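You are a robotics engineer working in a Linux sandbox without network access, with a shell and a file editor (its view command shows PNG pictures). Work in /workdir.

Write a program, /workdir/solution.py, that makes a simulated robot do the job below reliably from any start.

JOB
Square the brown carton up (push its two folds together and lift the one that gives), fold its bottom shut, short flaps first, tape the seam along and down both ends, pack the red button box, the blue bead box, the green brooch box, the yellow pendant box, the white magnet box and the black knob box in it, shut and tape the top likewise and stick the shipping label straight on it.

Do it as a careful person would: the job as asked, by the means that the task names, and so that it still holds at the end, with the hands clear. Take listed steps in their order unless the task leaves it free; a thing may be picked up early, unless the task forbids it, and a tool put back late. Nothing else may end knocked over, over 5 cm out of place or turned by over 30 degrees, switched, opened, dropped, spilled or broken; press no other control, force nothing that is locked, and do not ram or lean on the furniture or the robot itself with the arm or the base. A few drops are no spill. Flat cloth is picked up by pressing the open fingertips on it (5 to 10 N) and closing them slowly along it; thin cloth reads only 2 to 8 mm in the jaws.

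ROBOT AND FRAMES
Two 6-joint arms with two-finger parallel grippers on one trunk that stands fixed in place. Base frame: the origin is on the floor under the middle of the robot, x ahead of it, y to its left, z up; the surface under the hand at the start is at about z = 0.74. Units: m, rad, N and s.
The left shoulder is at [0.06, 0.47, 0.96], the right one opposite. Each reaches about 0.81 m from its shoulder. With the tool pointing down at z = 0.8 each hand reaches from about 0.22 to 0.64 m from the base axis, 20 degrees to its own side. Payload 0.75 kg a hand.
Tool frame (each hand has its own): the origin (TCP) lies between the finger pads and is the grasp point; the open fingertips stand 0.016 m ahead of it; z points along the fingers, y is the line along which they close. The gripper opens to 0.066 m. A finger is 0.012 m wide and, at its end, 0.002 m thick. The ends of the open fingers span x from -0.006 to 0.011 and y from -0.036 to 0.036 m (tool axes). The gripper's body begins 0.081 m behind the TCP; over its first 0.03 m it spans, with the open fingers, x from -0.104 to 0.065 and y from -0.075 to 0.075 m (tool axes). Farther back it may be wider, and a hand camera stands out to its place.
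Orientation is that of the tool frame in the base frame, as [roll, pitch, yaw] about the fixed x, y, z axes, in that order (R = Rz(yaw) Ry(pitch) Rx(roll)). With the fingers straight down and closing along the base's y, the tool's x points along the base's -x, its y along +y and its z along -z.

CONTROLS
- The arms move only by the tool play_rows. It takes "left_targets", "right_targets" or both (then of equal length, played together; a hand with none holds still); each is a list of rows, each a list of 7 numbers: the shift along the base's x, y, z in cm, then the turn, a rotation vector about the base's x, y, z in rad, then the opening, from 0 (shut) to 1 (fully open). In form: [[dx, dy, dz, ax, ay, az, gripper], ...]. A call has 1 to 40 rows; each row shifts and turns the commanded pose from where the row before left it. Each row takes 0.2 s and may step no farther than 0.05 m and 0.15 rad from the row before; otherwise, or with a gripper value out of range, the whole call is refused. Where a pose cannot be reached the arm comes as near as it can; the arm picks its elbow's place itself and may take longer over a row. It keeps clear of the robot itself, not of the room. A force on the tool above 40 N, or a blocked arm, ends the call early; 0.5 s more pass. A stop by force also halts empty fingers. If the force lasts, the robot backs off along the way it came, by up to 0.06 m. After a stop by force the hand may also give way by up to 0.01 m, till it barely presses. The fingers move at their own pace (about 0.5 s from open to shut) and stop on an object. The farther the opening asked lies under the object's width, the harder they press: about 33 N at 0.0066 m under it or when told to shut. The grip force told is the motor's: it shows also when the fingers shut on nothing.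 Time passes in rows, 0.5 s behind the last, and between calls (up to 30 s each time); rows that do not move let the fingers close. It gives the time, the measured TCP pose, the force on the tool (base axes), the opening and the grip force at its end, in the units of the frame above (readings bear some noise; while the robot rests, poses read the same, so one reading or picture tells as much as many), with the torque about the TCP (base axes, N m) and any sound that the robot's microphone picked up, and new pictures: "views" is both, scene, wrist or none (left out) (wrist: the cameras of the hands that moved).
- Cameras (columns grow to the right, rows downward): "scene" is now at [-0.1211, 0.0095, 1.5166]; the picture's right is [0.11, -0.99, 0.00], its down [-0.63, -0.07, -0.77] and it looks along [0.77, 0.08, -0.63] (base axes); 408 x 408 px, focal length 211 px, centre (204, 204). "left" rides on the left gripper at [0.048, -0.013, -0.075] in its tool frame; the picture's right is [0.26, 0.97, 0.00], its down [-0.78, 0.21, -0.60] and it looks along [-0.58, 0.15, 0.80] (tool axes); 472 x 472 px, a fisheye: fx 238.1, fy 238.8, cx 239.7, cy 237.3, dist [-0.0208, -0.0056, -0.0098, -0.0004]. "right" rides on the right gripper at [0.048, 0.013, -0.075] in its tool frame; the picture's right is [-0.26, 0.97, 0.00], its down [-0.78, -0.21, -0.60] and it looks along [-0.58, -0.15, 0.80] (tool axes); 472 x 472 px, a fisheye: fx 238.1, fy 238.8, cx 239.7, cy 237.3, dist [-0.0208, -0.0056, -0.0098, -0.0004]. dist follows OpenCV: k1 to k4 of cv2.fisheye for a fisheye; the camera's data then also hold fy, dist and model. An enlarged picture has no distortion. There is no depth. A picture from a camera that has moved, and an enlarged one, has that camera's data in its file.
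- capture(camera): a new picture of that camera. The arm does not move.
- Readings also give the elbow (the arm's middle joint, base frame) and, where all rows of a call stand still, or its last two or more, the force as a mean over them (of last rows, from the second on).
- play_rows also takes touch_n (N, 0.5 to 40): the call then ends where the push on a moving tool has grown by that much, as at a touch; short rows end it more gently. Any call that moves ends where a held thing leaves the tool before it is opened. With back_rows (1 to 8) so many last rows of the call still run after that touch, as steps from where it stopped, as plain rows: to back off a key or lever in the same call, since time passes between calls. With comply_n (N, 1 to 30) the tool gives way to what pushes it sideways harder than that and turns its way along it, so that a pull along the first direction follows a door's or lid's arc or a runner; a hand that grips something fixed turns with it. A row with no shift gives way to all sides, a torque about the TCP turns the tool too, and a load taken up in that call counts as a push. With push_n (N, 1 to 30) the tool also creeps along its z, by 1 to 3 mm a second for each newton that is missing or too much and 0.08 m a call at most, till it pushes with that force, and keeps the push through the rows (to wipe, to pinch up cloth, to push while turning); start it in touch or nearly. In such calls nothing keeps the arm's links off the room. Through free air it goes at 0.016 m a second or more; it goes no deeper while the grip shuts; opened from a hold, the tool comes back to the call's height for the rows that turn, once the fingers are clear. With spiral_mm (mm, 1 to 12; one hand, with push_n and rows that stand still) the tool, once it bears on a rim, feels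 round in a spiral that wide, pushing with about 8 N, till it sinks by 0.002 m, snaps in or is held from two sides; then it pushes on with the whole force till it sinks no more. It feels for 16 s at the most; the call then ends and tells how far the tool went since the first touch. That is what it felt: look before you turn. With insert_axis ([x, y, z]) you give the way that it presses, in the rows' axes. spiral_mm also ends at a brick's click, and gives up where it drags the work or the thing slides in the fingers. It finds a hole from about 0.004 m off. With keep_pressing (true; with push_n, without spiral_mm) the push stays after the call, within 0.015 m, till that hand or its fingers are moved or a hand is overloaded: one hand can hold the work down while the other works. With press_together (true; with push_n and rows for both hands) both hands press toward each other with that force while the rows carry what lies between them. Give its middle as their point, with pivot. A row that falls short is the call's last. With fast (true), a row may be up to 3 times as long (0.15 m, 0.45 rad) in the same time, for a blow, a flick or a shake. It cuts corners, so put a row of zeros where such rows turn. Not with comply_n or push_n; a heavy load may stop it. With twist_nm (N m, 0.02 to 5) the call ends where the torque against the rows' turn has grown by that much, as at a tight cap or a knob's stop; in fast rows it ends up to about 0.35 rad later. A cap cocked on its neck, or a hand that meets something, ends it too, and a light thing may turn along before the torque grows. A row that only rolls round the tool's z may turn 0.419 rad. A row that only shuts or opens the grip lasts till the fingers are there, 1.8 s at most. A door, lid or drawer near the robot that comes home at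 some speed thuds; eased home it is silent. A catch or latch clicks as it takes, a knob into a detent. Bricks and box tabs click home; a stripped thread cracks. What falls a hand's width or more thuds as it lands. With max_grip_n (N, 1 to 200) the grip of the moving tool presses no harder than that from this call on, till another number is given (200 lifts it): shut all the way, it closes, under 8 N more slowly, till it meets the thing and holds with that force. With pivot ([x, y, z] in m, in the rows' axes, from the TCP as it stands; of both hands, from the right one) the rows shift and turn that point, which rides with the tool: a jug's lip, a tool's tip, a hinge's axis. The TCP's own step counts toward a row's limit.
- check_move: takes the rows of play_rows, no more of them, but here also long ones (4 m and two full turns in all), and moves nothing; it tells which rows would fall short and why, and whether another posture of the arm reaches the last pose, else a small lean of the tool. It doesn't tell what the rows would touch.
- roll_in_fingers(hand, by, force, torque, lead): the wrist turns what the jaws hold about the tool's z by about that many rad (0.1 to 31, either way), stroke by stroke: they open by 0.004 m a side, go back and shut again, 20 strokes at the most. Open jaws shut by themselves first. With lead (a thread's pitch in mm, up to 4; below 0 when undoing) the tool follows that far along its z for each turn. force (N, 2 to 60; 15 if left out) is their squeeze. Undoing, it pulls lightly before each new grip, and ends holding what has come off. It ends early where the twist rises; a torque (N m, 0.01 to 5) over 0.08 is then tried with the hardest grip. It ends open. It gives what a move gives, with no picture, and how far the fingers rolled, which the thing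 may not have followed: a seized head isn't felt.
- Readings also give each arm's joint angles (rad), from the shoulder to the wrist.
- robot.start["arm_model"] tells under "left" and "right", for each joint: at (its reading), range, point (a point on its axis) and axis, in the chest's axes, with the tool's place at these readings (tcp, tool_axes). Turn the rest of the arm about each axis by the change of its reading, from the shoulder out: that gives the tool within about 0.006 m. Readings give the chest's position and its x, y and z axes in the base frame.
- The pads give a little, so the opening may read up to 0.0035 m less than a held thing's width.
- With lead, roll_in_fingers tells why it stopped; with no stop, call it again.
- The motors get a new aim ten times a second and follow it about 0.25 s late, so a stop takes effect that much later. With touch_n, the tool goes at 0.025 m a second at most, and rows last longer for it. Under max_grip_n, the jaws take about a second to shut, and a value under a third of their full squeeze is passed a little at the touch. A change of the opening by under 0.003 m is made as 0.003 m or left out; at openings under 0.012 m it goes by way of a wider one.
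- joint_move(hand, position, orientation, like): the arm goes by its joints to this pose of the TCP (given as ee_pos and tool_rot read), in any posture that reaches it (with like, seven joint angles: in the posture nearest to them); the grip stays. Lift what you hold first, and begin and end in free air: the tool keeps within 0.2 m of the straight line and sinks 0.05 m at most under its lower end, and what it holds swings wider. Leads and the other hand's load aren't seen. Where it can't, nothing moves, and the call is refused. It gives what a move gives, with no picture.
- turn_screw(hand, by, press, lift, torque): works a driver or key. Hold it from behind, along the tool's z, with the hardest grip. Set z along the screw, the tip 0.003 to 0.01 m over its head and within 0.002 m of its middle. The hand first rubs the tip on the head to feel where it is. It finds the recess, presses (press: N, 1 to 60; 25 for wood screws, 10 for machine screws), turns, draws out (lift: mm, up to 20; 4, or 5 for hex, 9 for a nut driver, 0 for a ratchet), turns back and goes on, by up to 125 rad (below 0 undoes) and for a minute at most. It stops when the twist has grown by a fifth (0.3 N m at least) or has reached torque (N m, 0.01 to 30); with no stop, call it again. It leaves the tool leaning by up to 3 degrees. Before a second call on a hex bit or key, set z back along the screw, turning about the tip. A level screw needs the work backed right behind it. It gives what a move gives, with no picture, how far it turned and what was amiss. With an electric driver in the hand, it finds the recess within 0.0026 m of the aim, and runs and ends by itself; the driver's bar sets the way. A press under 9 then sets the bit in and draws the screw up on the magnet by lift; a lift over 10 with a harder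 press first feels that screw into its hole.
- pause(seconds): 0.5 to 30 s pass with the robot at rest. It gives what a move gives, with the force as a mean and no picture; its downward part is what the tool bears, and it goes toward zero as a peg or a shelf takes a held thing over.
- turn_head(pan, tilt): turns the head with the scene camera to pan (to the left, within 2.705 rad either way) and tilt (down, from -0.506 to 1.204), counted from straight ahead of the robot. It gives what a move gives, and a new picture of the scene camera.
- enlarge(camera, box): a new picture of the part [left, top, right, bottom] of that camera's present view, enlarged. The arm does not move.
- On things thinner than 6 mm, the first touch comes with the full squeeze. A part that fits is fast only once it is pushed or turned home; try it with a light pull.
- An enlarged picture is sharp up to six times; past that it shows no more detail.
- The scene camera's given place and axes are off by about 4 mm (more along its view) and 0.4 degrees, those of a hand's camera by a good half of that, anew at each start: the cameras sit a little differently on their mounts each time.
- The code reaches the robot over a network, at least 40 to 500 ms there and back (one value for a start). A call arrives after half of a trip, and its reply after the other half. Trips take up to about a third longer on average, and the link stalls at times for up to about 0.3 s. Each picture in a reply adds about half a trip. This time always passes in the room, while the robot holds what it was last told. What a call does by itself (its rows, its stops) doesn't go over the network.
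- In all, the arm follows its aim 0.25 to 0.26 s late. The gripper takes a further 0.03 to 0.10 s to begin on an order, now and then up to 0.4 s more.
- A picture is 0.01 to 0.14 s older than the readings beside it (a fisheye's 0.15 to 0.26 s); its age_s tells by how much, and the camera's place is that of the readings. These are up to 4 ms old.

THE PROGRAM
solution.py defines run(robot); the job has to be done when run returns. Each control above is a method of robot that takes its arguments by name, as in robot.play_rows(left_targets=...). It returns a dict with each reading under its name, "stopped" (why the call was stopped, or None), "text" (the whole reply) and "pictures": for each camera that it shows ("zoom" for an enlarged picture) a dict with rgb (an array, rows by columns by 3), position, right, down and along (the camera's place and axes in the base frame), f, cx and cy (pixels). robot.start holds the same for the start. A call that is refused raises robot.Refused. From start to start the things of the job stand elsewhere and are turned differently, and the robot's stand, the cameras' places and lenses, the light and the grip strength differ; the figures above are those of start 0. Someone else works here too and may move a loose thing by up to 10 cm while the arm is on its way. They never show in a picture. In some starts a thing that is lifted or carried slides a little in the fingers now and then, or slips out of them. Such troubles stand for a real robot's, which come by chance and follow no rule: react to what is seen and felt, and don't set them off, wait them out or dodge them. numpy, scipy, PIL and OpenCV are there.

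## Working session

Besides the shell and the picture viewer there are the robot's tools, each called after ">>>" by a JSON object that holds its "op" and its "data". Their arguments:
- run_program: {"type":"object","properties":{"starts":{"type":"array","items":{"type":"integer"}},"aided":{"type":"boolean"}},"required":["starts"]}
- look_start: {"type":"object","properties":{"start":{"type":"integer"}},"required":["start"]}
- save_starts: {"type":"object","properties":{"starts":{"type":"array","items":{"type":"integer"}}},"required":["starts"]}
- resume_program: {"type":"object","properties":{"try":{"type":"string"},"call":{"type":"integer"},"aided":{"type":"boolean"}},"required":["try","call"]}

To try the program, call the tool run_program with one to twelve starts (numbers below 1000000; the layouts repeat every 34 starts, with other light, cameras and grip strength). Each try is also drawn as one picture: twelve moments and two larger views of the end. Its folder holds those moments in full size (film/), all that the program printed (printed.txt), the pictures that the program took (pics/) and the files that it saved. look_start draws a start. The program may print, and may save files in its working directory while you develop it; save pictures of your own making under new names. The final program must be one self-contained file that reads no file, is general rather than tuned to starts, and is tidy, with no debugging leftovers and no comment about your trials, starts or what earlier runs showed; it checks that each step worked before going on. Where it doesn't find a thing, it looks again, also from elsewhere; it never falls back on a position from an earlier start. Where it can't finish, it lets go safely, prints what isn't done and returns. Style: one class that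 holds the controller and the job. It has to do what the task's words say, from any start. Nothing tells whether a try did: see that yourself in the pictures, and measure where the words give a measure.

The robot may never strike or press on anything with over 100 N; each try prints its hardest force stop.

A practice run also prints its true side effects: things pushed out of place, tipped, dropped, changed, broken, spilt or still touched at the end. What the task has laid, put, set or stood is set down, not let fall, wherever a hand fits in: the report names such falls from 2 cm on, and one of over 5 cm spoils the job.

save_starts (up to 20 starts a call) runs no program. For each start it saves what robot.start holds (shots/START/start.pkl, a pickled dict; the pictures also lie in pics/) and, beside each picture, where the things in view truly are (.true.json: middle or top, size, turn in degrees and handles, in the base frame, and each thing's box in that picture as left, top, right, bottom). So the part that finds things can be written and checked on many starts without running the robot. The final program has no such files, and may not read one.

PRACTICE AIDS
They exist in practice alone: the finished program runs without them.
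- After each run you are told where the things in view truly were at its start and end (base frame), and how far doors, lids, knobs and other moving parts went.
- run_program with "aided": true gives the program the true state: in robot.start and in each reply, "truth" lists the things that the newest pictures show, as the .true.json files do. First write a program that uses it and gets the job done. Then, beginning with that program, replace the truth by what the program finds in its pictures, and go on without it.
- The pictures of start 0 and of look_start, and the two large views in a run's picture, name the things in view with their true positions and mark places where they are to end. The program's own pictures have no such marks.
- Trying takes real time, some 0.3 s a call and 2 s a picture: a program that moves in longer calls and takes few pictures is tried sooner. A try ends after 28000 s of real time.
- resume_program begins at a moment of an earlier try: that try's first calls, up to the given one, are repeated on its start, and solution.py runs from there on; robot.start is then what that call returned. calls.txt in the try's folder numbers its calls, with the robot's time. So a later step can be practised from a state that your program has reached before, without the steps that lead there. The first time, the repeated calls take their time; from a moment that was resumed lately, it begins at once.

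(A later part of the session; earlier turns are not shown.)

```bash
cd /workdir && sed -n 330,640p src/f_job.py; cat dev/wrap.py
```

```text
        u, v = level_axes(self.carton.phi)
        return self.carton.centre + along * u + aside * v + (RIM[self.carton.stance] + 0.003 + height) * UP

    def hold_top(self, along, aside, heading, lean, opening=1):
        tool = aim(self.carton.phi + heading, lean)
        self.travel(left=tip(self.on_top(along, aside, 0.08), tool, opening))
        self.arrive(left=tip(self.on_top(along, aside, 0.06), tool, opening))
        self.push(left=tip(self.on_top(along, aside, -0.011), tool, opening), step=0.008)

    def let_go_of_top(self):
        self.move(left=[(self.arms[LEFT].position + 0.05 * UP, None, None),
                        tip(self.on_top(0.02, 0.15, 0.09), aim(self.carton.phi + 120, 35), 1)])

    def lay_tape(self):
        """Roll one strip up the far end, along the seam and down the near end, and tear it off.

        The left hand holds the carton down, always out of the gun's way. Tape is heard to rip
        off the roll as it is laid, and to snap where it is cut."""
        def roll(*places):
            self.push(right=[self.roller_at(*place) for place in places], step=0.006, turn=0.06)

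        if not self.held_gun:
            self.fetch_gun()
        self.approach_carton(lambda: (None, self.roller_at(-0.15, 0.03, -8, -0.07)))
        self.find_held_gun()
        self.hold_top(0.07, 0, 180, 30)
        self.carton = changed(self.carton, flaps=[90] * 4)
        self.move(right=[self.roller_at(-0.135, -0.02, -8, -0.01), self.roller_at(-0.135, -0.06, -8)], step=0.015)
        self.move(right=self.roller_at(-0.127, -0.049, -8), step=0.004)
        self.heard = ''
        roll((-0.088, -0.045, -8), (-0.088, -0.032, -8))
        started, self.heard = 'rip' in self.heard, ''
        roll((-0.088, -0.004, -8), (-0.09, 0.022, -8))
        self.move(right=self.roller_at(-0.097, 0.018, -8))
        roll((-0.097, -0.018, -10, -0.005), (-0.01, -0.018, -12, -0.005))
        self.let_go_of_top()
        self.hold_top(-0.055, 0.057, 102, 47, 0)
        roll((0.05, -0.018, -12, -0.005), (0.092, -0.018, -5, -0.005))
        self.move(right=[self.roller_at(0.092, 0.018, -5)] + [self.roller_at(0.105, 0.018, t) for t in (15, 35, 59)])
        self.let_go_of_top()
        with suppress(RuntimeError):
            self.find_held_gun()
        self.find_carton()
        self.hold_top(-0.03, 0.01, 120, 35)
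        self.arrive(right=[self.roller_at(0.128, 0.015, 59), self.roller_at(0.128, -0.016, 59)], step=0.008)
        roll((0.1, -0.02, 59), (0.088, -0.026, 59), (0.088, -0.03, 59))
        whole = 'snap' not in self.heard
        roll((0.088, -0.048, 58))
        self.move(right=[self.roller_at(*place) for place in (
            (0.11, -0.048, 57), (0.133, -0.046, 56, -0.03), (0.145, -0.035, 52, -0.09), (0.135, 0.04, 30, -0.13),
            (0.05, 0.1, 0, -0.15))], step=0.015)
        self.let_go_of_top()
        self.travel(right=self.gun_swing()[1])
        self.find_carton()
        if not (started and whole and self.tape_is_on()):
            raise RuntimeError('the tape does not cover the seam and both ends')

    # ------------------------------------------------------------ turning the carton over

    def roll_over(self, spot, depth, height, overhang, hold_at):
        """Lift the carton by its end walls and tip it a quarter turn toward the robot, onto a spot.

        Depth and height include the open flaps, which put its middle `overhang` behind that of the walls.
        The hands turn only till the carton tips on by itself."""
        def fingers(angle, off, lift=0.0):
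            t = min(1, angle / 70)
            facing = rot_z((self.carton.phi - 90) * (1 - t))
            start = self.carton.centre + overhang * level_axes(self.carton.phi)[1]
            behind = t * (depth * cos(max(angle, 70)) + height * (1 - sin(max(angle, 70)))) / 2
            middle = (start + t * (spot - start)
                      + vec(behind, 0, TABLE + (depth * sin(angle) + height * cos(angle)) / 2 + lift))
            return [tip(middle + facing @ rot_y(-angle) @ vec(hold_at[0], s * (0.11 + off), hold_at[1]),
                        facing @ rot_y(45 - min(angle, 55)) @ aim(-90 * s, 35, -90 * s), 0) for s in (1, -1)]

        self.approach_carton(lambda: fingers(0, 0.05, 0.04))
        self.arrive(*fingers(0, 0.02))
        self.push(*fingers(0, -0.008), step=0.008, hold=1)
        self.push_both([fingers(angle, -0.008, 0.015) for angle in (0, 15, 30, 45, 60)])
        self.push_both([fingers(70, -0.008, 0.003), fingers(80, -0.008), fingers(90, -0.008, -0.003)], step=0.008)
        self.move_both([fingers(90, 0.025), fingers(90, 0.06, 0.06)])

    def lay_on_side(self):
        if self.carton.stance == INVERTED:
            self.shift_carton(self.spot, 90)
            self.roll_over(self.spot, WIDTH, HEIGHT + FLAP + CARD, 0, (0.03, 0.026))
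            self.find_carton(stance=LYING, centre=self.spot - vec(FLAP / 2, 0, 0), phi=90, slack=0.04)

    def set_upright(self):
        if self.carton.stance == LYING:
            self.roll_over(self.packing_spot, HEIGHT + FLAP + CARD, WIDTH, FLAP / 2, (-0.004, 0.045))
            self.find_carton(stance=UPRIGHT, centre=self.packing_spot, phi=90, flaps=[0] * 4, slack=0.04)

    # ------------------------------------------------------------ packing

    def spread_flaps(self):
        """Bend the long flaps outward to make room for the hand."""
        def fingers(angle, radius, off=0.0):
            return [tip(self.on_flap(flap, -angle, radius, -2 * CARD - off), aim(self.carton.phi + heading, 30), 0)
                    for flap, heading in ((FAR_FLAP, 180), (NEAR_FLAP, 0))]

        self.shift_carton(self.packing_spot, 90)
        self.approach_carton(lambda: fingers(0, 0.12, 0.018))
        self.arrive(*fingers(0, 0.055, 0.018))
        self.push_both([fingers(angle, 0.055 - angle / 9000) for angle in np.linspace(0, 85, 7)])
        self.move_both([fingers(60, 0.05), fingers(34, 0.05, 0.005), fingers(20, 0.05, 0.02), fingers(0, 0.12, 0.018)])
        self.carton = changed(self.carton, flaps=[-33, 0, -33, 0])
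        self.step_aside(LEFT, RIGHT)
        self.find_carton(flap_slack=35)
        if max(self.carton.flaps[NEAR_FLAP], self.carton.flaps[FAR_FLAP]) > -20:
            raise RuntimeError('the long flaps do not stay spread')

    def pick_box(self, name, heading):
        """Grip a box with the fingers leaning as near a heading as its neighbours allow, and lift it."""
        def over(lift):
            box = self.boxes[name]
            others = [part for part in self.obstacles() if part[0] is not box.centre]
            grips = [(box.centre + 0.011 * UP, aim(heading + wrap(box.phi - heading, 90) + quarter, 20))
                     for quarter in (0, -90, 90)]
            position, tool = max(grips, key=lambda grip: min(
                self.ease_at(LEFT, *grip), clearance(skin(placed(hand_blocks(1), *grip)), others) / 0.006))
            return position + lift * UP, tool, 1

        self.approach(self.boxes[name], LEFT, lambda: over(0.07))
        self.arrive(left=over(0.035))
        self.move(left=over(0), step=0.006)
        self.grip(LEFT, 0, force=15)
        self.check_box_held(name)
        position, tool = self.pose(LEFT)
        self.arms[LEFT].load = placed(box_blocks(self.boxes.pop(name)), -position @ tool, tool.T)
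        self.move(left=(position + 0.12 * UP, None, None))
        self.check_box_held(name)

    def check_box_held(self, name):
        if abs(self.width(LEFT) - 0.051) > 0.005:
            raise RuntimeError(f'the {name} is not in the hand')

    def pack_box(self, name):
        """Set a box on the carton's floor; in the end places it leans so that the hand clears the short flap."""
        index = list(BOXES).index(name)
        column, row = (1, -1, 0)[index % 3], 1 if index < 3 else -1

        def slot(rise, high=False):
            u, v = level_axes(self.carton.phi)
            leaning = turned(np.radians((11 if high else 22) * column) * v)
            heading = self.carton.phi - 180 + 90 * row
            place = (self.carton.centre + 0.056 * column * u + (0.036 - 0.003 * (rise > 0)) * row * v
                     + (TABLE + 0.038 + 0.0077 * abs(column)) * UP)
            return place + rise * (UP - 0.16 * column * u), leaning @ aim(heading, 5 if high and row < 0 else 20), None

        self.pick_box(name, 45 * row - 45)
        self.approach_carton(lambda: (slot(0.175, high=True), None))
        self.arrive(left=slot(0.08))
        self.push(left=slot(0))
        self.check_box_held(name)
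        short = self.pose(LEFT)[0][2] - slot(0)[0][2]
        self.grip(LEFT, 0.88)
        self.arms[LEFT].load = []
        self.move(left=[slot(0.06), slot(0.175, high=True)], step=0.02)
        if short > 0.02:
            raise RuntimeError(f"the {name} did not reach the carton's floor")

    def straighten_flaps(self):
        """Bring both long flaps upright; the right hand keeps hold of the far one."""
        def fingers(spread, height, opening):
            u, v = level_axes(self.carton.phi)
            return [(self.carton.centre + s * (0.015 + height / 2) * u + (RIM[self.carton.stance] + height) * UP
                     - s * (WIDTH / 2 - 0.052 * spread * sin(self.carton.flaps[flap])) * v,
                     aim(self.carton.phi + 90 + 90 * s, 30), opening) for s, flap in ((1, NEAR_FLAP), (-1, FAR_FLAP))]

        self.approach_carton(lambda: fingers(1, 0.13, 0.85))
        self.arrive(*fingers(1, 0.1, 0.85))
        self.push_both([fingers(1, 0.053, 0.85), fingers(0.55, 0.051, 0.4), fingers(0, 0.05, 0)], step=0.01)
        self.pinch_card(RIGHT)
        self.grip(LEFT, 0.7)
        self.move(left=fingers(0.2, 0.13, 0.7)[0])
        self.find_carton(flaps=[-13, 0, 0, 0], flap_slack=15)

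    # ------------------------------------------------------------ labelling

    @staticmethod
    def at_label_corner(centre, phi, back=0.0, opening=0.0):
        tool = aim(phi + 70, 78, 90)
        return centre + rot_z(phi) @ vec(-0.052, -0.03, 0) - back * tool[:, 2], tool, opening

    def fetch_label(self):
        """Pinch the label by a free corner and pull it off its feeder."""
        def corner(out, up, *more):
            return self.at_label_corner(self.label.centre + rot_z(self.label.phi) @ vec(-out, 0, up), self.label.phi, *more)

        self.shift_carton(vec(0.415, *self.spot[1:]), TAPING_HEADING)
        self.approach(self.label, RIGHT, lambda: corner(0, 0.01, 0.07, 0.3))
        self.arrive(right=corner(0, 0, 0.04, 0.3))
        self.arrive(right=corner(0, 0, 0, 0.3), step=0.01)
        self.grip(RIGHT, 0)
        self.move(right=[corner(0.04, 0.012), corner(0.07, 0.07)], step=0.01)
        self.move(right=corner(0.04, 0.17))
        if fit_loose(self.scene_look(self.label.centre, 0.15), self.label, 0.004):
            raise RuntimeError('the label stays on its feeder')
        self.arms[RIGHT].load = [block((-0.01, -0.001, 0), (0.01, 0.001, 0.02))]

    def lay_label(self):
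        """Lay the label lengthwise on the top, far end first, and hold it down while the fingers leave it."""
        def over_carton(along, height):
            return self.at_label_corner(self.on_top(along, LABEL_ASIDE, height), self.carton.phi - 180)

        if self.arms[RIGHT].load:
            self.approach_carton(lambda: (None, over_carton(-0.01, 0.13)))
            self.arrive(right=over_carton(-0.01, 0.07))
            self.move(right=[over_carton(-0.008, 0.04), over_carton(0, 0.008)], step=0.006)
            self.arms[RIGHT].load = []
            spot = self.on_top(-0.02, LABEL_ASIDE, 0)
            self.travel(left=self.dabbing(spot, 0.05))
            self.push(left=self.dabbing(spot, -0.008), step=0.008)
            self.withdraw(RIGHT, 0.2, 0.04)
            self.move(right=(self.arms[RIGHT].position + 0.08 * UP, None, None))
            self.move(left=self.dabbing(spot, 0.05))

    def dabbing(self, point, height):
        return tip(point + height * UP, aim(self.carton.phi + 120, 30), 0)

    def label_on_top(self):
        self.step_aside(LEFT, RIGHT)
        self.find_carton()
        expected = SimpleNamespace(name=LABEL, centre=self.on_top(0, LABEL_ASIDE, 0), phi=self.carton.phi)
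        label = fit_loose(self.scene_look(expected.centre, 0.16), expected, 0.07)
        if not label:
            raise RuntimeError('the label is not on the carton')
        return label

    def dab_label(self):
        label = self.label_on_top()
        spots = [label.centre + rot_z(label.phi) @ vec(along, aside, 0)
                 for along, aside in ((0.015, 0), (0.042, 0.022), (0.042, -0.022), (-0.042, -0.022), (-0.042, 0.022))]
        self.travel(left=self.dabbing(spots[0], 0.05))
        for spot in spots:
            self.push(left=[self.dabbing(spot, height) for height in (0.02, -0.008, -0.008, 0.02)], step=0.01)
        self.move(left=self.dabbing(spots[-1], 0.05))
        if abs(wrap(self.label_on_top().phi - self.carton.phi, 180)) > 8:
            raise RuntimeError('the label sits crooked')

    # ------------------------------------------------------------ the job

    def free_hands(self):
        """Lift the hands off their work; they keep what they still carry."""
        for hand, arm in self.arms.items():
            if self.width(hand) < 0.01 and (hand == LEFT or self.held_gun):
                self.note_loss(hand)
            with suppress(RuntimeError):
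                self.take_over(hand)
                if not arm.load:
                    self.grip(hand, min(1, self.width(hand) / FULL_OPENING + 0.3))
            with suppress(RuntimeError):
                self.move(**{hand: (arm.position + 0.09 * UP, None, None)}, step=0.015)
        for hand in SIDE:
            with suppress(RuntimeError):
                self.step_aside(hand)

    def note_loss(self, hand):
        self.arms[hand].load = []
        if hand == RIGHT:
            self.note_held_gun(None)

    def attempt(self, action, tries=3):
        """Do an action; after a mishap free the hands, see how the carton stands now and try again."""
        for tries_left in reversed(range(tries)):
            before = self.carton
            try:
                return action()
            except RuntimeError:
                self.free_hands()
                if not tries_left:
                    raise
            if before:
                self.seek_carton(self.carton, before)

    def steps(self):
        """Each part of the job with its actions."""
        shutting, taping = [self.fold_flaps, self.shut_end], [self.fetch_gun, self.lay_tape, self.return_gun]
        return [('find the things', [self.calibrate, self.survey]),
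                ('square the carton up', [self.square_up]),
                ('fold the bottom shut', [self.stand_up, *shutting]),
                ('tape the bottom', taping),
                ('turn the carton over', [self.lay_on_side, self.set_upright, self.spread_flaps]),
                *[(f'pack the {name}', [lambda name=name: self.pack_box(name)]) for name in BOXES],
                ('fold the top shut', shutting),
                ('tape the top', taping),
                ('stick the label on', [self.fetch_label, self.lay_label, self.dab_label])]

    def do_job(self):
        steps = self.steps()
        try:
            while steps:
                for action in steps[0][1]:
                    self.attempt(action)
                del steps[0]
        except (RuntimeError, self.robot.Refused) as error:
            print(f'Stopped: {error}. Not done: {"; ".join(name for name, _ in steps)}.')
            with suppress(RuntimeError, self.robot.Refused):
                if self.held_gun:
                    self.return_gun()


# ================================================================ dev wrapper
import os, pickle, sys, time, faulthandler, traceback
np.set_printoptions(precision=3, suppress=True, linewidth=160)
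MOCK = os.getcwd().startswith('/tmp/mock')
def mm(a): return np.round(np.asarray(a) * 1000).astype(int)
def caller():
    f = sys._getframe(2); skip = ('play', 'move', 'push', 'move_both', 'push_both', 'arrive', 'travel', 'grip', 'withdraw', 'roll', '<lambda>', 'approach_carton', 'approach', 'find_carton', 'note', 'log_carton', 'seek_carton', 'wait_at', 'find', 'looks_for')
    first = f.f_code.co_name
    while f.f_code.co_name in skip: first = f.f_code.co_name; f = f.f_back
    return f'{f.f_code.co_name}:{f.f_lineno}/{first}'


_adjust = adjust_errors
def adjust_errors(tiles, views, errors, reach, tol):
    e, m = _adjust(tiles, views, errors, reach, tol)
    if reach < 10:
        pickle.dump((tiles, views, e), open('cal.pkl', 'wb')); print('t0 MARKS', m[::2], m[1::2], file=open('marks.txt', 'a'))
        if FORCE_CAL: m = m + 99
    return e, m


class Dev(CartonPacker):
    def __init__(s, robot):
        s.count = 0; s.T = {}; s.data = []; s.ims = []; s.log = open('log.txt', 'w'); s.stance = LYING
        class Spy:
            Refused = robot.Refused; start = robot.start
            def __getattr__(_, n):
                def call(**k):
                    r = getattr(robot, n)(**k); s.count += 1
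                    for t in r.get('truth') or []:
                        if r.get('pictures'): s.T[t['name'].replace('brown carton ', '')] = {**t, 't': s.reading['time_s'], 'n': s.count}
                    return r
                return call
        super().__init__(Spy())

    def say(s, *a, loud=False):
        line = f"t{s.reading['time_s']:.0f} " + ' '.join(map(str, a)); print(line, file=s.log, flush=True)
        if loud: print(line)

    def play(s, paths, touching=(), **k):
        goal = {h: forward(s.arms[h], p[-1][0]) for h, p in paths.items()}
        try: super().play(paths, touching, **k)
        finally:
            r = s.reading; o = [caller()]
            for h in paths:
                p, R = s.pose(h); o.append(f"{h[0]}{mm(p)} e{mm(p - goal[h][0])} F{np.round(r[h + '_ft_force']).astype(int)}" + (f" w{s.width(h) * 1000:.1f}" if s.arms[h].opening < .99 else ''))
            if s.held_gun and RIGHT in paths and s.carton.stance != LYING: o.append(f'roller{mm(s.roller_place())} q5 {s.joints(RIGHT)[4]:.2f}')
            o += [l[:70] for l in r['text'].split('\n') if 'heard' in l]
            s.say(*o)
            if r['stopped']: s.say('STOP', o[0], r['stopped'][:150], loud=True)

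    def true_carton(s, c):
        T = {n: t for n, t in s.T.items() if 'wall' in n or 'flap' in n or n == 'brown carton'}
        if MOCK or not T: return c
        last = max(t['n'] for t in T.values()); now = {n: t for n, t in T.items() if t['n'] == last}
        wall = max((t for n, t in T.items() if 'wall' in n), key=lambda x: x['n'])
        theta = 180 - wall['now'] if 'back' in wall['name'] else wall['now']; b = wall['axis'][2]
        stance = LYING if abs(b) < .5 else INVERTED if b > 0 else UPRIGHT
        if wall['n'] != last: stance = c.stance
        sides = ('back', 'left', 'front', 'right') if stance == UPRIGHT else ('front', 'left', 'back', 'right')
        names = ['brown carton' if n == 'front' else n + ' wall' for n in sides] + [f'{n} {e} flap' for e in (('top', 'bottom') if stance == UPRIGHT else ('bottom', 'top')) for n in sides]
        m = SimpleNamespace(stance=stance, centre=np.zeros(3), phi=0, theta=180 - theta if stance == UPRIGHT else theta, flaps=[now[n]['now'] if n in now else f for n, f in zip(names[4:8], c.flaps)], seen=[n in now for n in names[4:8]])
        A, B = [], []
        for n, (ce, ax, h) in zip(names, carton_blocks(m)):
            if n in now:
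                if 'flap' in n: A.append(ce - h[1] * ax[:, 1]); B.append(now[n]['pivot'])
                if 'flap' not in n or n in names[4:8] or stance == LYING: A.append(ce); B.append(now[n]['centre'])
        A, B = np.array(A), np.array(B)
        if len(A) < 3: return changed(c, tilt=-1, age=99)
        za, zb = A[:, 0] + 1j * A[:, 1], B[:, 0] + 1j * B[:, 1]
        phi = np.degrees(np.angle(np.vdot(za - za.mean(), zb - zb.mean()))); d = B - A @ rot_z(phi).T; centre = d.mean(0) * vec(1, 1, 0)
        return changed(m, centre=centre, phi=c.phi + wrap(phi - c.phi), tilt=mm(np.abs(d - centre).max(0)), age=s.reading['time_s'] - max(t['t'] for t in T.values()))

    def true_thing(s, name, period):
        t = s.T[name]; return SimpleNamespace(centre=np.array(t['centre']), phi=wrap(t['yaw'] + (90 if 'label' in name else 0), period), tilt=t['tilt'])

    def true_held(s):
        t = s.T['red tape gun']; p, R = s.pose(RIGHT); a = (np.array(t['centre']) - p) @ R; d = a - (np.array(t['handles'][0]) - p) @ R
        beta = np.degrees(np.arctan2(d[2], d[0])); return SimpleNamespace(origin=a, axes=rot_y(-beta) @ np.diag([1., -1, -1]), beta=beta, twist=np.degrees(np.arcsin(d[1] / norm(d))) + 10.25)

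    def note(s, kind, views, prior, truth, **more):
        if MOCK: return
        body = {h: arm_blocks(a, s.joints(h), s.width(h) / .066, a.load) for h, a in s.arms.items()}
        s.data.append(dict(kind=kind, tag=caller(), t=s.reading['time_s'], prior=prior, truth=truth, body=body, poses={h: s.pose(h) for h in SIDE}, boxes=dict(s.boxes), carton=s.carton,
                           views=[changed(v, rgb=cv2.imencode('.jpg', v.rgb, [cv2.IMWRITE_JPEG_QUALITY, 98, cv2.IMWRITE_JPEG_SAMPLING_FACTOR, cv2.IMWRITE_JPEG_SAMPLING_FACTOR_444])[1]) for v in views], **more))

    @staticmethod
    def show(c): return f"{c.stance[:3]} {mm(c.centre[:2])} phi{c.phi:.0f} th{c.theta:.0f} f{np.round(c.flaps).astype(int)}" + (f' tilt{c.tilt} age{c.age:.0f}' if hasattr(c, 'tilt') else '')

    def state(s): return {k: v for k, v in vars(s).items() if k not in ('robot', 'reading', 'data', 'ims', 'log', 'last')}


class Own(Dev):
    """own perception; the truth, if any, is only logged"""
    def scene_view(s, *a): s.last = super().scene_view(*a); return s.last
    def hand_view(s, *a): s.last = super().hand_view(*a); return s.last
    def log_carton(s, prior, slack):
        t = s.true_carton(s.carton); c = s.carton; s.note('carton', [s.last], prior, t, slack=slack, found=c)
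        s.say('  LOOK', caller(), s.show(c), f"q{getattr(c, 'quality', 0):.2f} off", mm(c.centre - prior.centre)[:2],
              *([f'err{mm(c.centre - t.centre)[:2]} {c.phi - t.phi:.0f} {c.theta - t.theta:.0f} {t.stance[:3]} tf{np.round(t.flaps).astype(int)} tilt{t.tilt}'] if hasattr(t, 'seen') else []))
    def find_carton(s, slack=0.02, theta_slack=0, flap_slack=0, **expected):
        prior = changed(s.carton, **expected)
        try: super().find_carton(slack, theta_slack, flap_slack, **expected)
        finally: s.log_carton(prior, (slack, theta_slack, flap_slack))
    def seek_carton(s, *g):
        try: super().seek_carton(*g)
        finally: s.carton and s.log_carton(g[0], (.15, 90, 50))
    def looks_for(s, thing, *a):
        for k, (v, r) in enumerate(super().looks_for(thing, *a)):
            n = 'red tape gun' if thing.name == GUN else thing.name
            s.note(thing.name, [s.last], changed(thing), s.true_thing(n, 360) if n in s.T else None, slack=r)
            if k: s.say('AGAIN', thing.name, k, loud=True)
            yield v, r
    def find(s, thing, *a, **k):
        p = changed(thing); super().find(thing, *a, **k); t = s.data[-1]['truth']
        s.say('  LOOK', thing.name, mm(thing.centre), f'{thing.phi:.0f} q{thing.quality:.2f}', *(['off', mm(thing.centre - p.centre)] if k else []), *(['err', mm(thing.centre - t.centre)] if t else [])); return thing
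    def find_held_gun(s):
        was = s.held_gun
        try: super().find_held_gun()
        finally: s.note('held', [s.last], was, None)
        h = s.held_gun; s.say('  HELD', mm(h.origin), f'beta {np.degrees(np.arcsin(h.axes[2, 0])):.1f}')
    def tape_is_on(s):
        ok = super().tape_is_on(); s.note('tape', [s.last], s.carton, s.carton); s.say('  TAPE', ok); return ok
    def label_on_top(s):
        try: t = super().label_on_top()
        finally: s.note('stuck', [s.last], s.carton, None)
        s.say('LABEL', mm((t.centre - s.on_top(0, 0, 0)) @ np.c_[level_axes(s.carton.phi)]), round(wrap(t.phi - s.carton.phi, 180), 1)); return t
    def free_hands(s):
        e = sys.exc_info()[1]; s.say('RETRY', str(e)[:90], [f'{f.name}:{f.lineno}' for f in traceback.extract_tb(e.__traceback__)][1:3], loud=True)
        if s.carton: s.note('fail', [s.scene_view(s.carton.centre + .85 * UP, .3)], None, None)
        if TRIES > 1: super().free_hands()


def run(robot):
    faulthandler.dump_traceback_later(LIMIT, exit=True, file=open('hang.txt', 'w'))
    s = globals()[CLASS](robot); t0 = time.time(); k = 0
    if RESUME: vars(s).update(pickle.load(open(f'/workdir/runs/{RESUME}/state{FIRST}.pkl', 'rb')))
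    for t in s.T.values(): t.setdefault('n', -1)
    try:
        for k, action in list(enumerate(a for _, actions in s.steps() for a in actions))[FIRST:LAST]:
            pickle.dump(s.state(), open(f'state{k}.pkl', 'wb')); s.say('==', k, action.__name__, f'real {time.time() - t0:.0f}')
            s.attempt(action, tries=TRIES)
        pickle.dump(s.state(), open(f'state{k + 1}.pkl', 'wb')); s.say('END', s.show(s.true_carton(s.carton)), f'real {time.time() - t0:.0f}', loud=True)
    except Exception as e:
        s.say('FAILED', k, repr(e)[:200], [f'{f.name}:{f.lineno}' for f in traceback.extract_tb(e.__traceback__)][2:6], s.carton and s.show(s.true_carton(s.carton)), loud=True)
        if MOCK: print('FAILED', k, repr(e)[:200], [f'{f.name}:{f.lineno}' for f in traceback.extract_tb(e.__traceback__)][2:], file=sys.stderr)
    finally:
        faulthandler.cancel_dump_traceback_later(); pickle.dump(s.data, open('data.pkl', 'wb'))


FORCE_CAL = False
LIMIT, CLASS, RESUME, FIRST, LAST, TRIES = 3600, 'Own', None, 0, 99, 3
```

```bash
cd /workdir && cat dev/lg.py dev/dv.py dev/vis.py; ls runs/084_start2; python3 dev/lg.py 084_start2 | tail -70
```

```text
"""python3 dev/lg.py RUN [t0 t1]: odd lines only, or all lines in a time span"""
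import sys,re,numpy as np
for l in open(f'/workdir/runs/{sys.argv[1]}/log.txt'):
    t=int(l.split()[0][1:]); l=re.sub(r'\[ +','[',re.sub(r' +',' ',l.rstrip()))
    if len(sys.argv)>2:
        if int(sys.argv[2])<=t<=int(sys.argv[3]): print(l[:170])
        continue
    nums=lambda k:[np.linalg.norm([float(x) for x in m.split()]) for m in re.findall(k+r'\[([-\d ]+)\]',l)] or [0]
    free=not re.search('/(push|roll|grip)',l)
    if max(nums(' F'))>(19 if free else 26) or max(nums(' e'))>(9 if free else 31 if 'roll' in l else 21) or max(nums('off '))>14 or re.search('STOP|FAIL|MOVED|LABEL|END|RETRY|thud',l): print(l[:170])
"""python3 dev/dv.py RUN [indices...] -> v.png of data.pkl views; no indices lists them"""
import sys,pickle,cv2,numpy as np
d=pickle.load(open(f'/workdir/runs/{sys.argv[1]}/data.pkl','rb'))
if len(sys.argv)<3: print(' | '.join(f"{i} {e['kind'][:6]} {e['tag'].split(':')[0]}" for i,e in enumerate(d))); sys.exit()
ims=[cv2.resize(cv2.imdecode(v.rgb,1)[...,::-1],(408,408)) for i in sys.argv[2:] for v in d[int(i)]['views']]
n=min(len(ims),4) if len(ims) not in (5,6,9) else 3
while len(ims)%n: ims.append(ims[0]*0)
cv2.imwrite('/workdir/v.png',np.vstack([np.hstack(ims[i:i+n]) for i in range(0,len(ims),n)]))
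import sys,pickle,glob,time; sys.path.insert(0,'/workdir')
import solution as S
from solution import *
cv2.setNumThreads(1)
def load(run): return pickle.load(open(f'/workdir/runs/{run}/data.pkl','rb'))
def raw(e,k=0):
    v=e['views'][k]; return changed(v,rgb=cv2.imdecode(v.rgb,1))
def view_of(e,k=0,noload=False):
    body=[b for h in SIDE for b in (e['body'][h][:11]+e['body'][h][-1:] if noload else e['body'][h])]
    return with_edges(raw(e,k),body)
def draw(v,*shapes,k=2):
    im=cv2.resize(v.rgb[...,::-1],None,fx=k,fy=k,interpolation=cv2.INTER_CUBIC)
    if hasattr(v,'clear'): im[cv2.resize(v.clear,None,fx=k,fy=k)==0,0]=160
    for sh,col in zip(shapes,((0,255,0),(255,0,255))):
        m,s=outline(sh,v); a,b=project(v,m-.2*s)[0],project(v,m+.2*s)[0]
        for p,q in zip(a,b): cv2.line(im,tuple(int(x) for x in ((p+.5)*k-.5).round()),tuple(int(x) for x in ((q+.5)*k-.5).round()),col,1)
    return im
def sheet(ims,n=3):
    ims=[cv2.resize(i,ims[0].shape[1::-1]) for i in ims]; n=min(n,len(ims))
    while len(ims)%n: ims.append(ims[0]*0)
    cv2.imwrite('/workdir/v.png',np.vstack([np.hstack(ims[i:i+n]) for i in range(0,len(ims),n)]))
cal.pkl
calls.txt
data.pkl
film
film.png
hang.txt
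log.txt
marks.txt
pics
printed.txt
solution.py
state0.pkl
state1.pkl
state2.pkl
state3.pkl
state4.pkl
state5.pkl
t45 calibrate:895/travel l[490 240 952] e[0 0 2] F[7 -7 -2] r[490 -140 938] e[0 0 -12] F[8 12 0]
t49 calibrate:895/travel l[460 210 939] e[0 0 -1] F[4 -6 -2] r[460 -88 956] e[0 2 16] F[4 8 -2]
t58 LOOK survey:1007/seek_carton lyi [440 -39] phi113 th4 f[0 0 0 0] q0.25 off [0 -60]
t191 LOOK square_up:1103/find_carton lyi [445 -47] phi87 th86 f[0 0 0 0] q0.26 off [-10 -23] err[4 -8] -1 1 lyi tf[0 0 0 0] tilt[1 0 1]
t260 LOOK fold_flaps:1221/find_carton inv [356 2] phi74 th90 f[24 85 35 84] q0.23 off [-32 8] err[6 -6] -1 -1 inv tf[24 86 33 84] tilt[1 1 1]
t260 RETRY a hand cannot reach its place ['shut_end:1254', 'shift_carton:1238']
t270 RETRY a hand cannot reach its place ['shut_end:1254', 'shift_carton:1238']
t287 free_hands:1599/move l[378 288 1100] e[-2 -1 -9] F[-6 1 -4]
t293 RETRY a hand cannot reach its place ['shut_end:1254', 'shift_carton:1238']
t316 FAILED 5 RuntimeError('a hand cannot reach its place') ['shut_end:1254', 'shift_carton:1238', 'approach_carton:986', 'travel:848'] inv [350 8] phi75 th90 f[24 86 33 
```

```bash
cd /workdir && python3 dev/lg.py 084_start2 190 262; echo; python3 dev/lg.py 084_start3
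```

```text
t191 step_aside:862/wait_at l[377 291 1017] e[-3 1 -3] F[5 -2 1] w52.8 r[380 -250 1021] e[0 0 1] F[7 3 3] w52.8
t191 LOOK square_up:1103/find_carton lyi [445 -47] phi87 th86 f[0 0 0 0] q0.26 off [-10 -23] err[4 -8] -1 1 lyi tf[0 0 0 0] tilt[1 0 1]
t191 == 3 stand_up real 408
t198 stand_up:1116/approach_carton r[285 -117 926] e[-2 3 0] F[0 -2 3] w40.0
t198 LOOK stand_up:1116/approach_carton lyi [441 -47] phi88 th86 f[0 0 0 0] q0.28 off [-4 1] err[0 -8] -1 1 lyi tf[0 0 0 0] tilt[1 0 1]
t199 stand_up:1117/arrive r[299 -116 894] e[2 -3 -1] F[-1 -5 4] w40.0
t200 stand_up:1117/arrive r[298 -114 897] e[1 0 2] F[0 -1 -6] w40.0
t201 stand_up:1118/arrive r[345 -90 894] e[0 -2 -2] F[-3 -5 3] w40.0
t202 stand_up:1118/arrive r[346 -88 896] e[1 0 0] F[-2 -4 3] w40.0
t204 pinch_card:1139/grip r[346 -87 896] e[0 0 0] F[1 2 -1] w2.4
t209 stand_up:1128/move r[462 -49 980] e[0 1 -1] F[-10 -8 -3] w2.4
t210 stand_up:1129/push r[462 -49 959] e[0 1 1] F[3 2 5] w2.4
t211 stand_up:1130/push r[463 -49 959] e[0 0 2] F[-3 -2 4] w2.4
t211 LOOK stand_up:1131/find_carton inv [390 -4] phi90 th86 f[0 0 0 0] q0.25 off [5 1] err[7 -7] -0 -0 inv tf[0 0 0 0] tilt[1 1 1]
t211 == 4 fold_flaps real 438
t214 crease_left_flap:1165/travel l[442 146 1038] e[1 -1 -1] F[-5 3 -1] w0.0
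t215 crease_left_flap:1166/arrive l[441 139 980] e[1 2 -1] F[1 0 2] w0.0
t216 crease_left_flap:1166/arrive l[441 138 979] e[0 0 -2] F[5 -2 0] w0.0
t222 crease_left_flap:1167/push l[442 59 917] e[1 -1 7] F[1 -2 6] w0.0
t224 crease_left_flap:1169/move l[441 114 1049] e[0 -2 6] F[0 0 -4] w0.0
t224 LOOK crease_left_flap:1170/find_carton inv [388 -6] phi88 th90 f[-1 56 0 0] q0.25 off [-2 4] err[4 -6] -3 2 inv tf[0 54 0 0] tilt[1 1 1]
t226 fold_flaps:1188/arrive l[315 105 1035] e[1 1 -1] F[6 -5 0] w39.2
t230 fold_flaps:1189/push l[314 71 926] e[-1 -2 0] F[1 -1 6] w29.2
t231 pinch_card:1139/grip l[313 71 925] e[-2 -2 -1] F[1 -1 6] w2.4
t233 fold_flaps:1192/withdraw r[464 -49 959] e[2 0 2] F[0 -1 2] w39.6
t234 fold_flaps:1192/withdraw r[463 -82 1022] e[1 2 4] F[-2 0 -4] w39.6
t235 fold_flaps:1205/travel r[357 -167 1038] e[-1 0 -1] F[6 4 2] w26.4
t236 fold_flaps:1206/arrive r[356 -152 973] e[-2 0 -1] F[2 0 3] w26.4
t237 fold_flaps:1206/arrive r[360 -150 974] e[2 1 0] F[-6 -3 -2] w26.4
t241 fold_flaps:1207/push r[400 -82 924] e[0 0 8] F[-7 -4 4] w26.4
t244 fold_flaps:1209/push l[326 72 921] e[0 -1 -1] F[-6 4 2] w4.0
t246 fold_flaps:1210/move r[397 -138 1021] e[-2 -3 1] F[0 0 -3] w26.4
t249 fold_flaps:1212/arrive r[491 -68 977] e[1 1 -1] F[-5 -3 1] w0.0
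t252 fold_flaps:1214/push r[424 -67 941] e[10 -1 18] F[6 0 14] w0.0
t253 fold_flaps:1215/push l[315 73 927] e[-5 0 1] F[3 0 1] w3.2
t255 fold_flaps:1216/grip l[315 73 928] e[-5 0 2] F[1 -1 0] w26.0
t256 fold_flaps:1217/move l[354 111 1019] e[-1 -1 0] F[0 0 -5] w26.0
t258 fold_flaps:1218/move r[471 -68 1029] e[1 0 -1] F[-9 -6 -2] w0.0
t260 step_aside:862/wait_at l[382 289 1021] e[2 -1 1] F[6 -2 2] w26.0 r[381 -250 1023] e[1 0 3] F[6 4 1] w0.0
t260 LOOK fold_flaps:1221/find_carton inv [356 2] phi74 th90 f[24 85 35 84] q0.23 off [-32 8] err[6 -6] -1 -1 inv tf[24 86 33 84] tilt[1 1 1]
t260 == 5 shut_end real 554
t260 RETRY a hand cannot reach its place ['shut_end:1254', 'shift_carton:1238']

t64 LOOK survey:1007/seek_carton lyi [425 -54] phi92 th4 f[0 0 0 0] q0.24 off [-15 -74] err[-1 -5] -0 2 lyi tf[0 0 0 0] tilt[1 0 1]
t154 crack_open:1060/move l[361 158 759] e[-1 0 -1] F[-5 4 2] w53.1 r[359 -237 770] e[3 -1 4] F[-9 -12 22] w53.8
t179 LOOK square_up:1103/find_carton lyi [443 -20] phi87 th84 f[0 0 0 0] q0.26 off [-12 -10] err[2 -4] -0 0 lyi tf[0 0 0 0] tilt[1 1 0]
t215 LOOK crease_left_flap:1170/find_carton inv [399 -38] phi90 th90 f[-1 43 0 24] q0.18 off [4 -22] err[7 -15] 1 -9 inv tf[0 4 -1 0] tilt[1 2 7]
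t224 fold_flaps:1189/push l[326 25 975] e[3 -13 50] F[2 -9 32] w30.1
t230 pinch_card:1139/grip l[322 23 974] e[-1 -15 49] F[-1 -6 37] w22.4
t230 RETRY the left hand missed the flap ['fold_flaps:1191', 'pinch_card:1141']
t231 free_hands:1597/grip l[320 28 949] e[-3 4 -25] F[-2 0 4] w42.2
t231 STOP free_hands:1597/grip stopped in row 1 (left hand): the force on the tool passed its limit at 55 N (the readings are from after the stop); the commanded pose is 
t241 LOOK attempt:1620/seek_carton inv [394 -13] phi89 th84 f[-2 30 1 0] q0.26 off [-5 25] err[4 -5] 0 -1 inv tf[-2 30 0 0] tilt[0 0 1]
t320 RETRY a hand cannot reach its place ['shut_end:1254', 'shift_carton:1238']
t331 RETRY a hand cannot reach its place ['shut_end:1254', 'shift_carton:1238']
t370 RETRY the left hand cannot reach [0.49 0.08 0.89] ['shut_end:1254', 'shift_carton:1239']
t378 step_aside:862/wait_at l[378 290 1009] e[-2 0 -11] F[6 -2 2]
t380 FAILED 5 RuntimeError('the left hand cannot reach [0.49 0.08 0.89]') ['shut_end:1254', 'shift_carton:1239', 'arrive:778', 'move:762'] inv [392 -9] phi82 th92 f[21 89
```

```bash
cd /workdir && python3 dev/lg.py 084_start3 195 321; python3 dev/dv.py 084_start3
```

```text
t198 stand_up:1128/move r[462 -53 980] e[0 0 -1] F[-9 -8 -4] w2.6
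t199 stand_up:1129/push r[464 -52 967] e[3 1 8] F[2 -1 8] w2.6
t200 stand_up:1130/push r[466 -52 968] e[1 0 3] F[-9 -6 -2] w2.6
t200 LOOK stand_up:1131/find_carton inv [395 -7] phi93 th82 f[0 0 0 0] q0.19 off [10 -2] err[8 -3] 2 -1 inv tf[0 0 0 0] tilt[1 4 10]
t200 == 4 fold_flaps real 441
t204 crease_left_flap:1165/travel l[435 142 1039] e[1 -1 0] F[-6 4 -1] w0.0
t206 crease_left_flap:1166/arrive l[433 134 979] e[-1 1 -2] F[1 -1 3] w0.0
t206 crease_left_flap:1166/arrive l[434 131 982] e[0 -2 1] F[-6 4 -1] w0.0
t213 crease_left_flap:1167/push l[436 52 917] e[-1 -4 7] F[-1 -2 13] w0.0
t215 crease_left_flap:1169/move l[434 113 1046] e[0 1 3] F[0 -2 -4] w0.0
t215 LOOK crease_left_flap:1170/find_carton inv [399 -38] phi90 th90 f[-1 43 0 24] q0.18 off [4 -22] err[7 -15] 1 -9 inv tf[0 4 -1 0] tilt[1 2 7]
t219 fold_flaps:1188/arrive l[320 69 1033] e[-1 1 -3] F[6 -6 -1] w39.4
t220 fold_flaps:1188/arrive l[322 67 1040] e[0 -2 4] F[-2 1 -4] w39.4
t224 fold_flaps:1189/push l[326 25 975] e[3 -13 50] F[2 -9 32] w30.1
t230 pinch_card:1139/grip l[322 23 974] e[-1 -15 49] F[-1 -6 37] w22.4
t230 RETRY the left hand missed the flap ['fold_flaps:1191', 'pinch_card:1141']
t231 free_hands:1597/grip l[320 28 949] e[-3 4 -25] F[-2 0 4] w42.2
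t231 STOP free_hands:1597/grip stopped in row 1 (left hand): the force on the tool passed its limit at 55 N (the readings are from after the stop); the commanded pose is 
t233 free_hands:1599/move l[319 28 1037] e[-1 1 -2] F[1 -2 -3] w42.2
t235 free_hands:1597/grip r[468 -53 966] e[0 0 0] F[0 0 -1] w22.4
t236 free_hands:1599/move r[469 -53 1053] e[1 -1 -4] F[-13 -9 -5] w22.4
t238 step_aside:862/wait_at l[381 290 1019] e[1 0 -1] F[6 -3 0] w42.2
t241 step_aside:862/wait_at r[380 -248 1022] e[0 2 2] F[6 5 2] w22.4
t241 LOOK attempt:1620/seek_carton inv [394 -13] phi89 th84 f[-2 30 1 0] q0.26 off [-5 25] err[4 -5] 0 -1 inv tf[-2 30 0 0] tilt[0 0 1]
t260 straighten_flaps:1516/approach_carton l[318 66 1043] e[0 -2 1] F[-4 5 -2] w56.3 r[464 -94 1041] e[-3 0 -1] F[-9 -7 -4] w56.3
t260 LOOK straighten_flaps:1516/approach_carton inv [394 -13] phi89 th84 f[-2 30 1 0] q0.25 off [0 0] err[4 -5] -0 -1 inv tf[-2 30 0 0] tilt[0 0 1]
t262 straighten_flaps:1517/arrive l[317 55 1011] e[-1 1 -1] F[0 0 2] w56.3 r[467 -80 1012] e[1 0 0] F[1 1 3] w56.3
t264 straighten_flaps:1518/push_both l[318 27 964] e[-2 -1 2] F[-6 7 2] w2.2 r[470 -54 963] e[2 0 1] F[-8 -8 0] w2.6
t266 pinch_card:1139/grip r[470 -54 963] e[2 1 1] F[-7 -7 0] w2.6
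t267 straighten_flaps:1520/grip l[319 26 963] e[0 -2 1] F[-4 5 -1] w46.7
t269 straighten_flaps:1521/move l[322 68 1043] e[3 0 1] F[0 0 -4] w46.7
t269 LOOK straighten_flaps:1522/find_carton inv [397 -18] phi88 th84 f[0 7 2 1] q0.25 off [4 -5] err[4 -9] -0 -3 inv tf[1 30 0 0] tilt[0 1 1]
t271 crease_left_flap:1165/travel l[452 131 1036] e[-2 1 -3] F[0 1 3] w0.0
t272 crease_left_flap:1166/arrive l[454 122 982] e[0 1 1] F[1 0 3] w0.0
t278 crease_left_flap:1167/push l[453 41 914] e[1 -2 4] F[0 -2 5] w0.0
t281 crease_left_flap:1169/move l[454 98 1044] e[1 -1 1] F[0 -1 -4] w0.0
t281 LOOK crease_left_flap:1170/find_carton inv [396 -14] phi88 th89 f[0 57 0 0] q0.28 off [0 11] err[4 -4] -0 0 inv tf[1 55 0 0] tilt[0 1 1]
t284 fold_flaps:1188/arrive l[324 94 1035] e[0 -1 0] F[6 -5 0] w39.7
t287 fold_flaps:1189/push l[324 63 928] e[0 -2 3] F[1 -2 6] w28.8
t289 pinch_card:1139/grip l[322 62 927] e[-2 -3 2] F[-2 2 8] w2.6
t290 fold_flaps:1192/withdraw r[471 -52 964] e[3 2 2] F[2 1 3] w39.4
t291 fold_flaps:1192/withdraw r[468 -92 1021] e[1 -2 -1] F[0 0 -4] w39.4
t293 fold_flaps:1205/travel r[367 -174 1038] e[1 1 -2] F[7 4 1] w26.2
t294 fold_flaps:1206/arrive r[365 -160 975] e[-2 0 0] F[2 0 4] w26.2
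t295 fold_flaps:1206/arrive r[369 -159 976] e[1 1 2] F[-7 -3 -1] w26.2
t299 fold_flaps:1207/push r[409 -89 921] e[0 2 5] F[-6 -3 4] w26.2
t302 fold_flaps:1209/push l[336 65 924] e[1 0 1] F[-6 3 2] w2.9
t304 fold_flaps:1210/move r[406 -142 1019] e[-2 1 -1] F[0 1 -4] w26.2
t307 fold_flaps:1212/arrive r[497 -78 975] e[-2 -1 -4] F[-7 -4 -1] w0.0
t308 fold_flaps:1212/arrive r[503 -76 982] e[4 1 3] F[0 0 -5] w0.0
t311 fold_flaps:1214/push r[425 -74 936] e[1 1 12] F[3 0 10] w0.0
t313 fold_flaps:1215/push l[326 65 928] e[-2 0 3] F[6 -4 -1] w2.9
t314 fold_flaps:1216/grip l[325 65 929] e[-3 0 3] F[0 -1 -1] w26.6
t316 fold_flaps:1217/move l[363 103 1020] e[-1 -1 1] F[0 -1 -4] w26.9
t318 fold_flaps:1218/move r[476 -77 1029] e[-3 0 -1] F[-10 -5 -3] w0.0
t320 step_aside:862/wait_at l[381 290 1017] e[1 0 -3] F[6 -4 1] w26.9 r[380 -251 1022] e[0 -1 2] F[6 4 1] w0.0
t320 LOOK fold_flaps:1221/find_carton inv [394 -17] phi82 th89 f[22 79 52 90] q0.23 off [-3 -2] err[1 -8] -0 -3 inv tf[21 89 50 88] tilt[1 1 1]
t320 == 5 shut_end real 678
t320 RETRY a hand cannot reach its place ['shut_end:1254', 'shift_carton:1238']
0 red bu sought | 1 blue b sought | 2 green  sought | 3 yellow sought | 4 white  sought | 5 black  sought | 6 tape g sought | 7 shippi sought | 8 carton survey | 9 carton slide_flat | 10 carton slide_flat | 11 carton crack_open | 12 carton crack_open | 13 carton square_up | 14 carton crack_open | 15 carton crack_open | 16 carton square_up | 17 carton stand_up | 18 carton stand_up | 19 carton crease_left_flap | 20 fail free_hands | 21 carton attempt | 22 carton straighten_flaps | 23 carton straighten_flaps | 24 carton crease_left_flap | 25 carton fold_flaps | 26 fail free_hands | 27 carton attempt | 28 fail free_hands | 29 carton attempt | 30 carton shift_carton | 31 fail free_hands
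```

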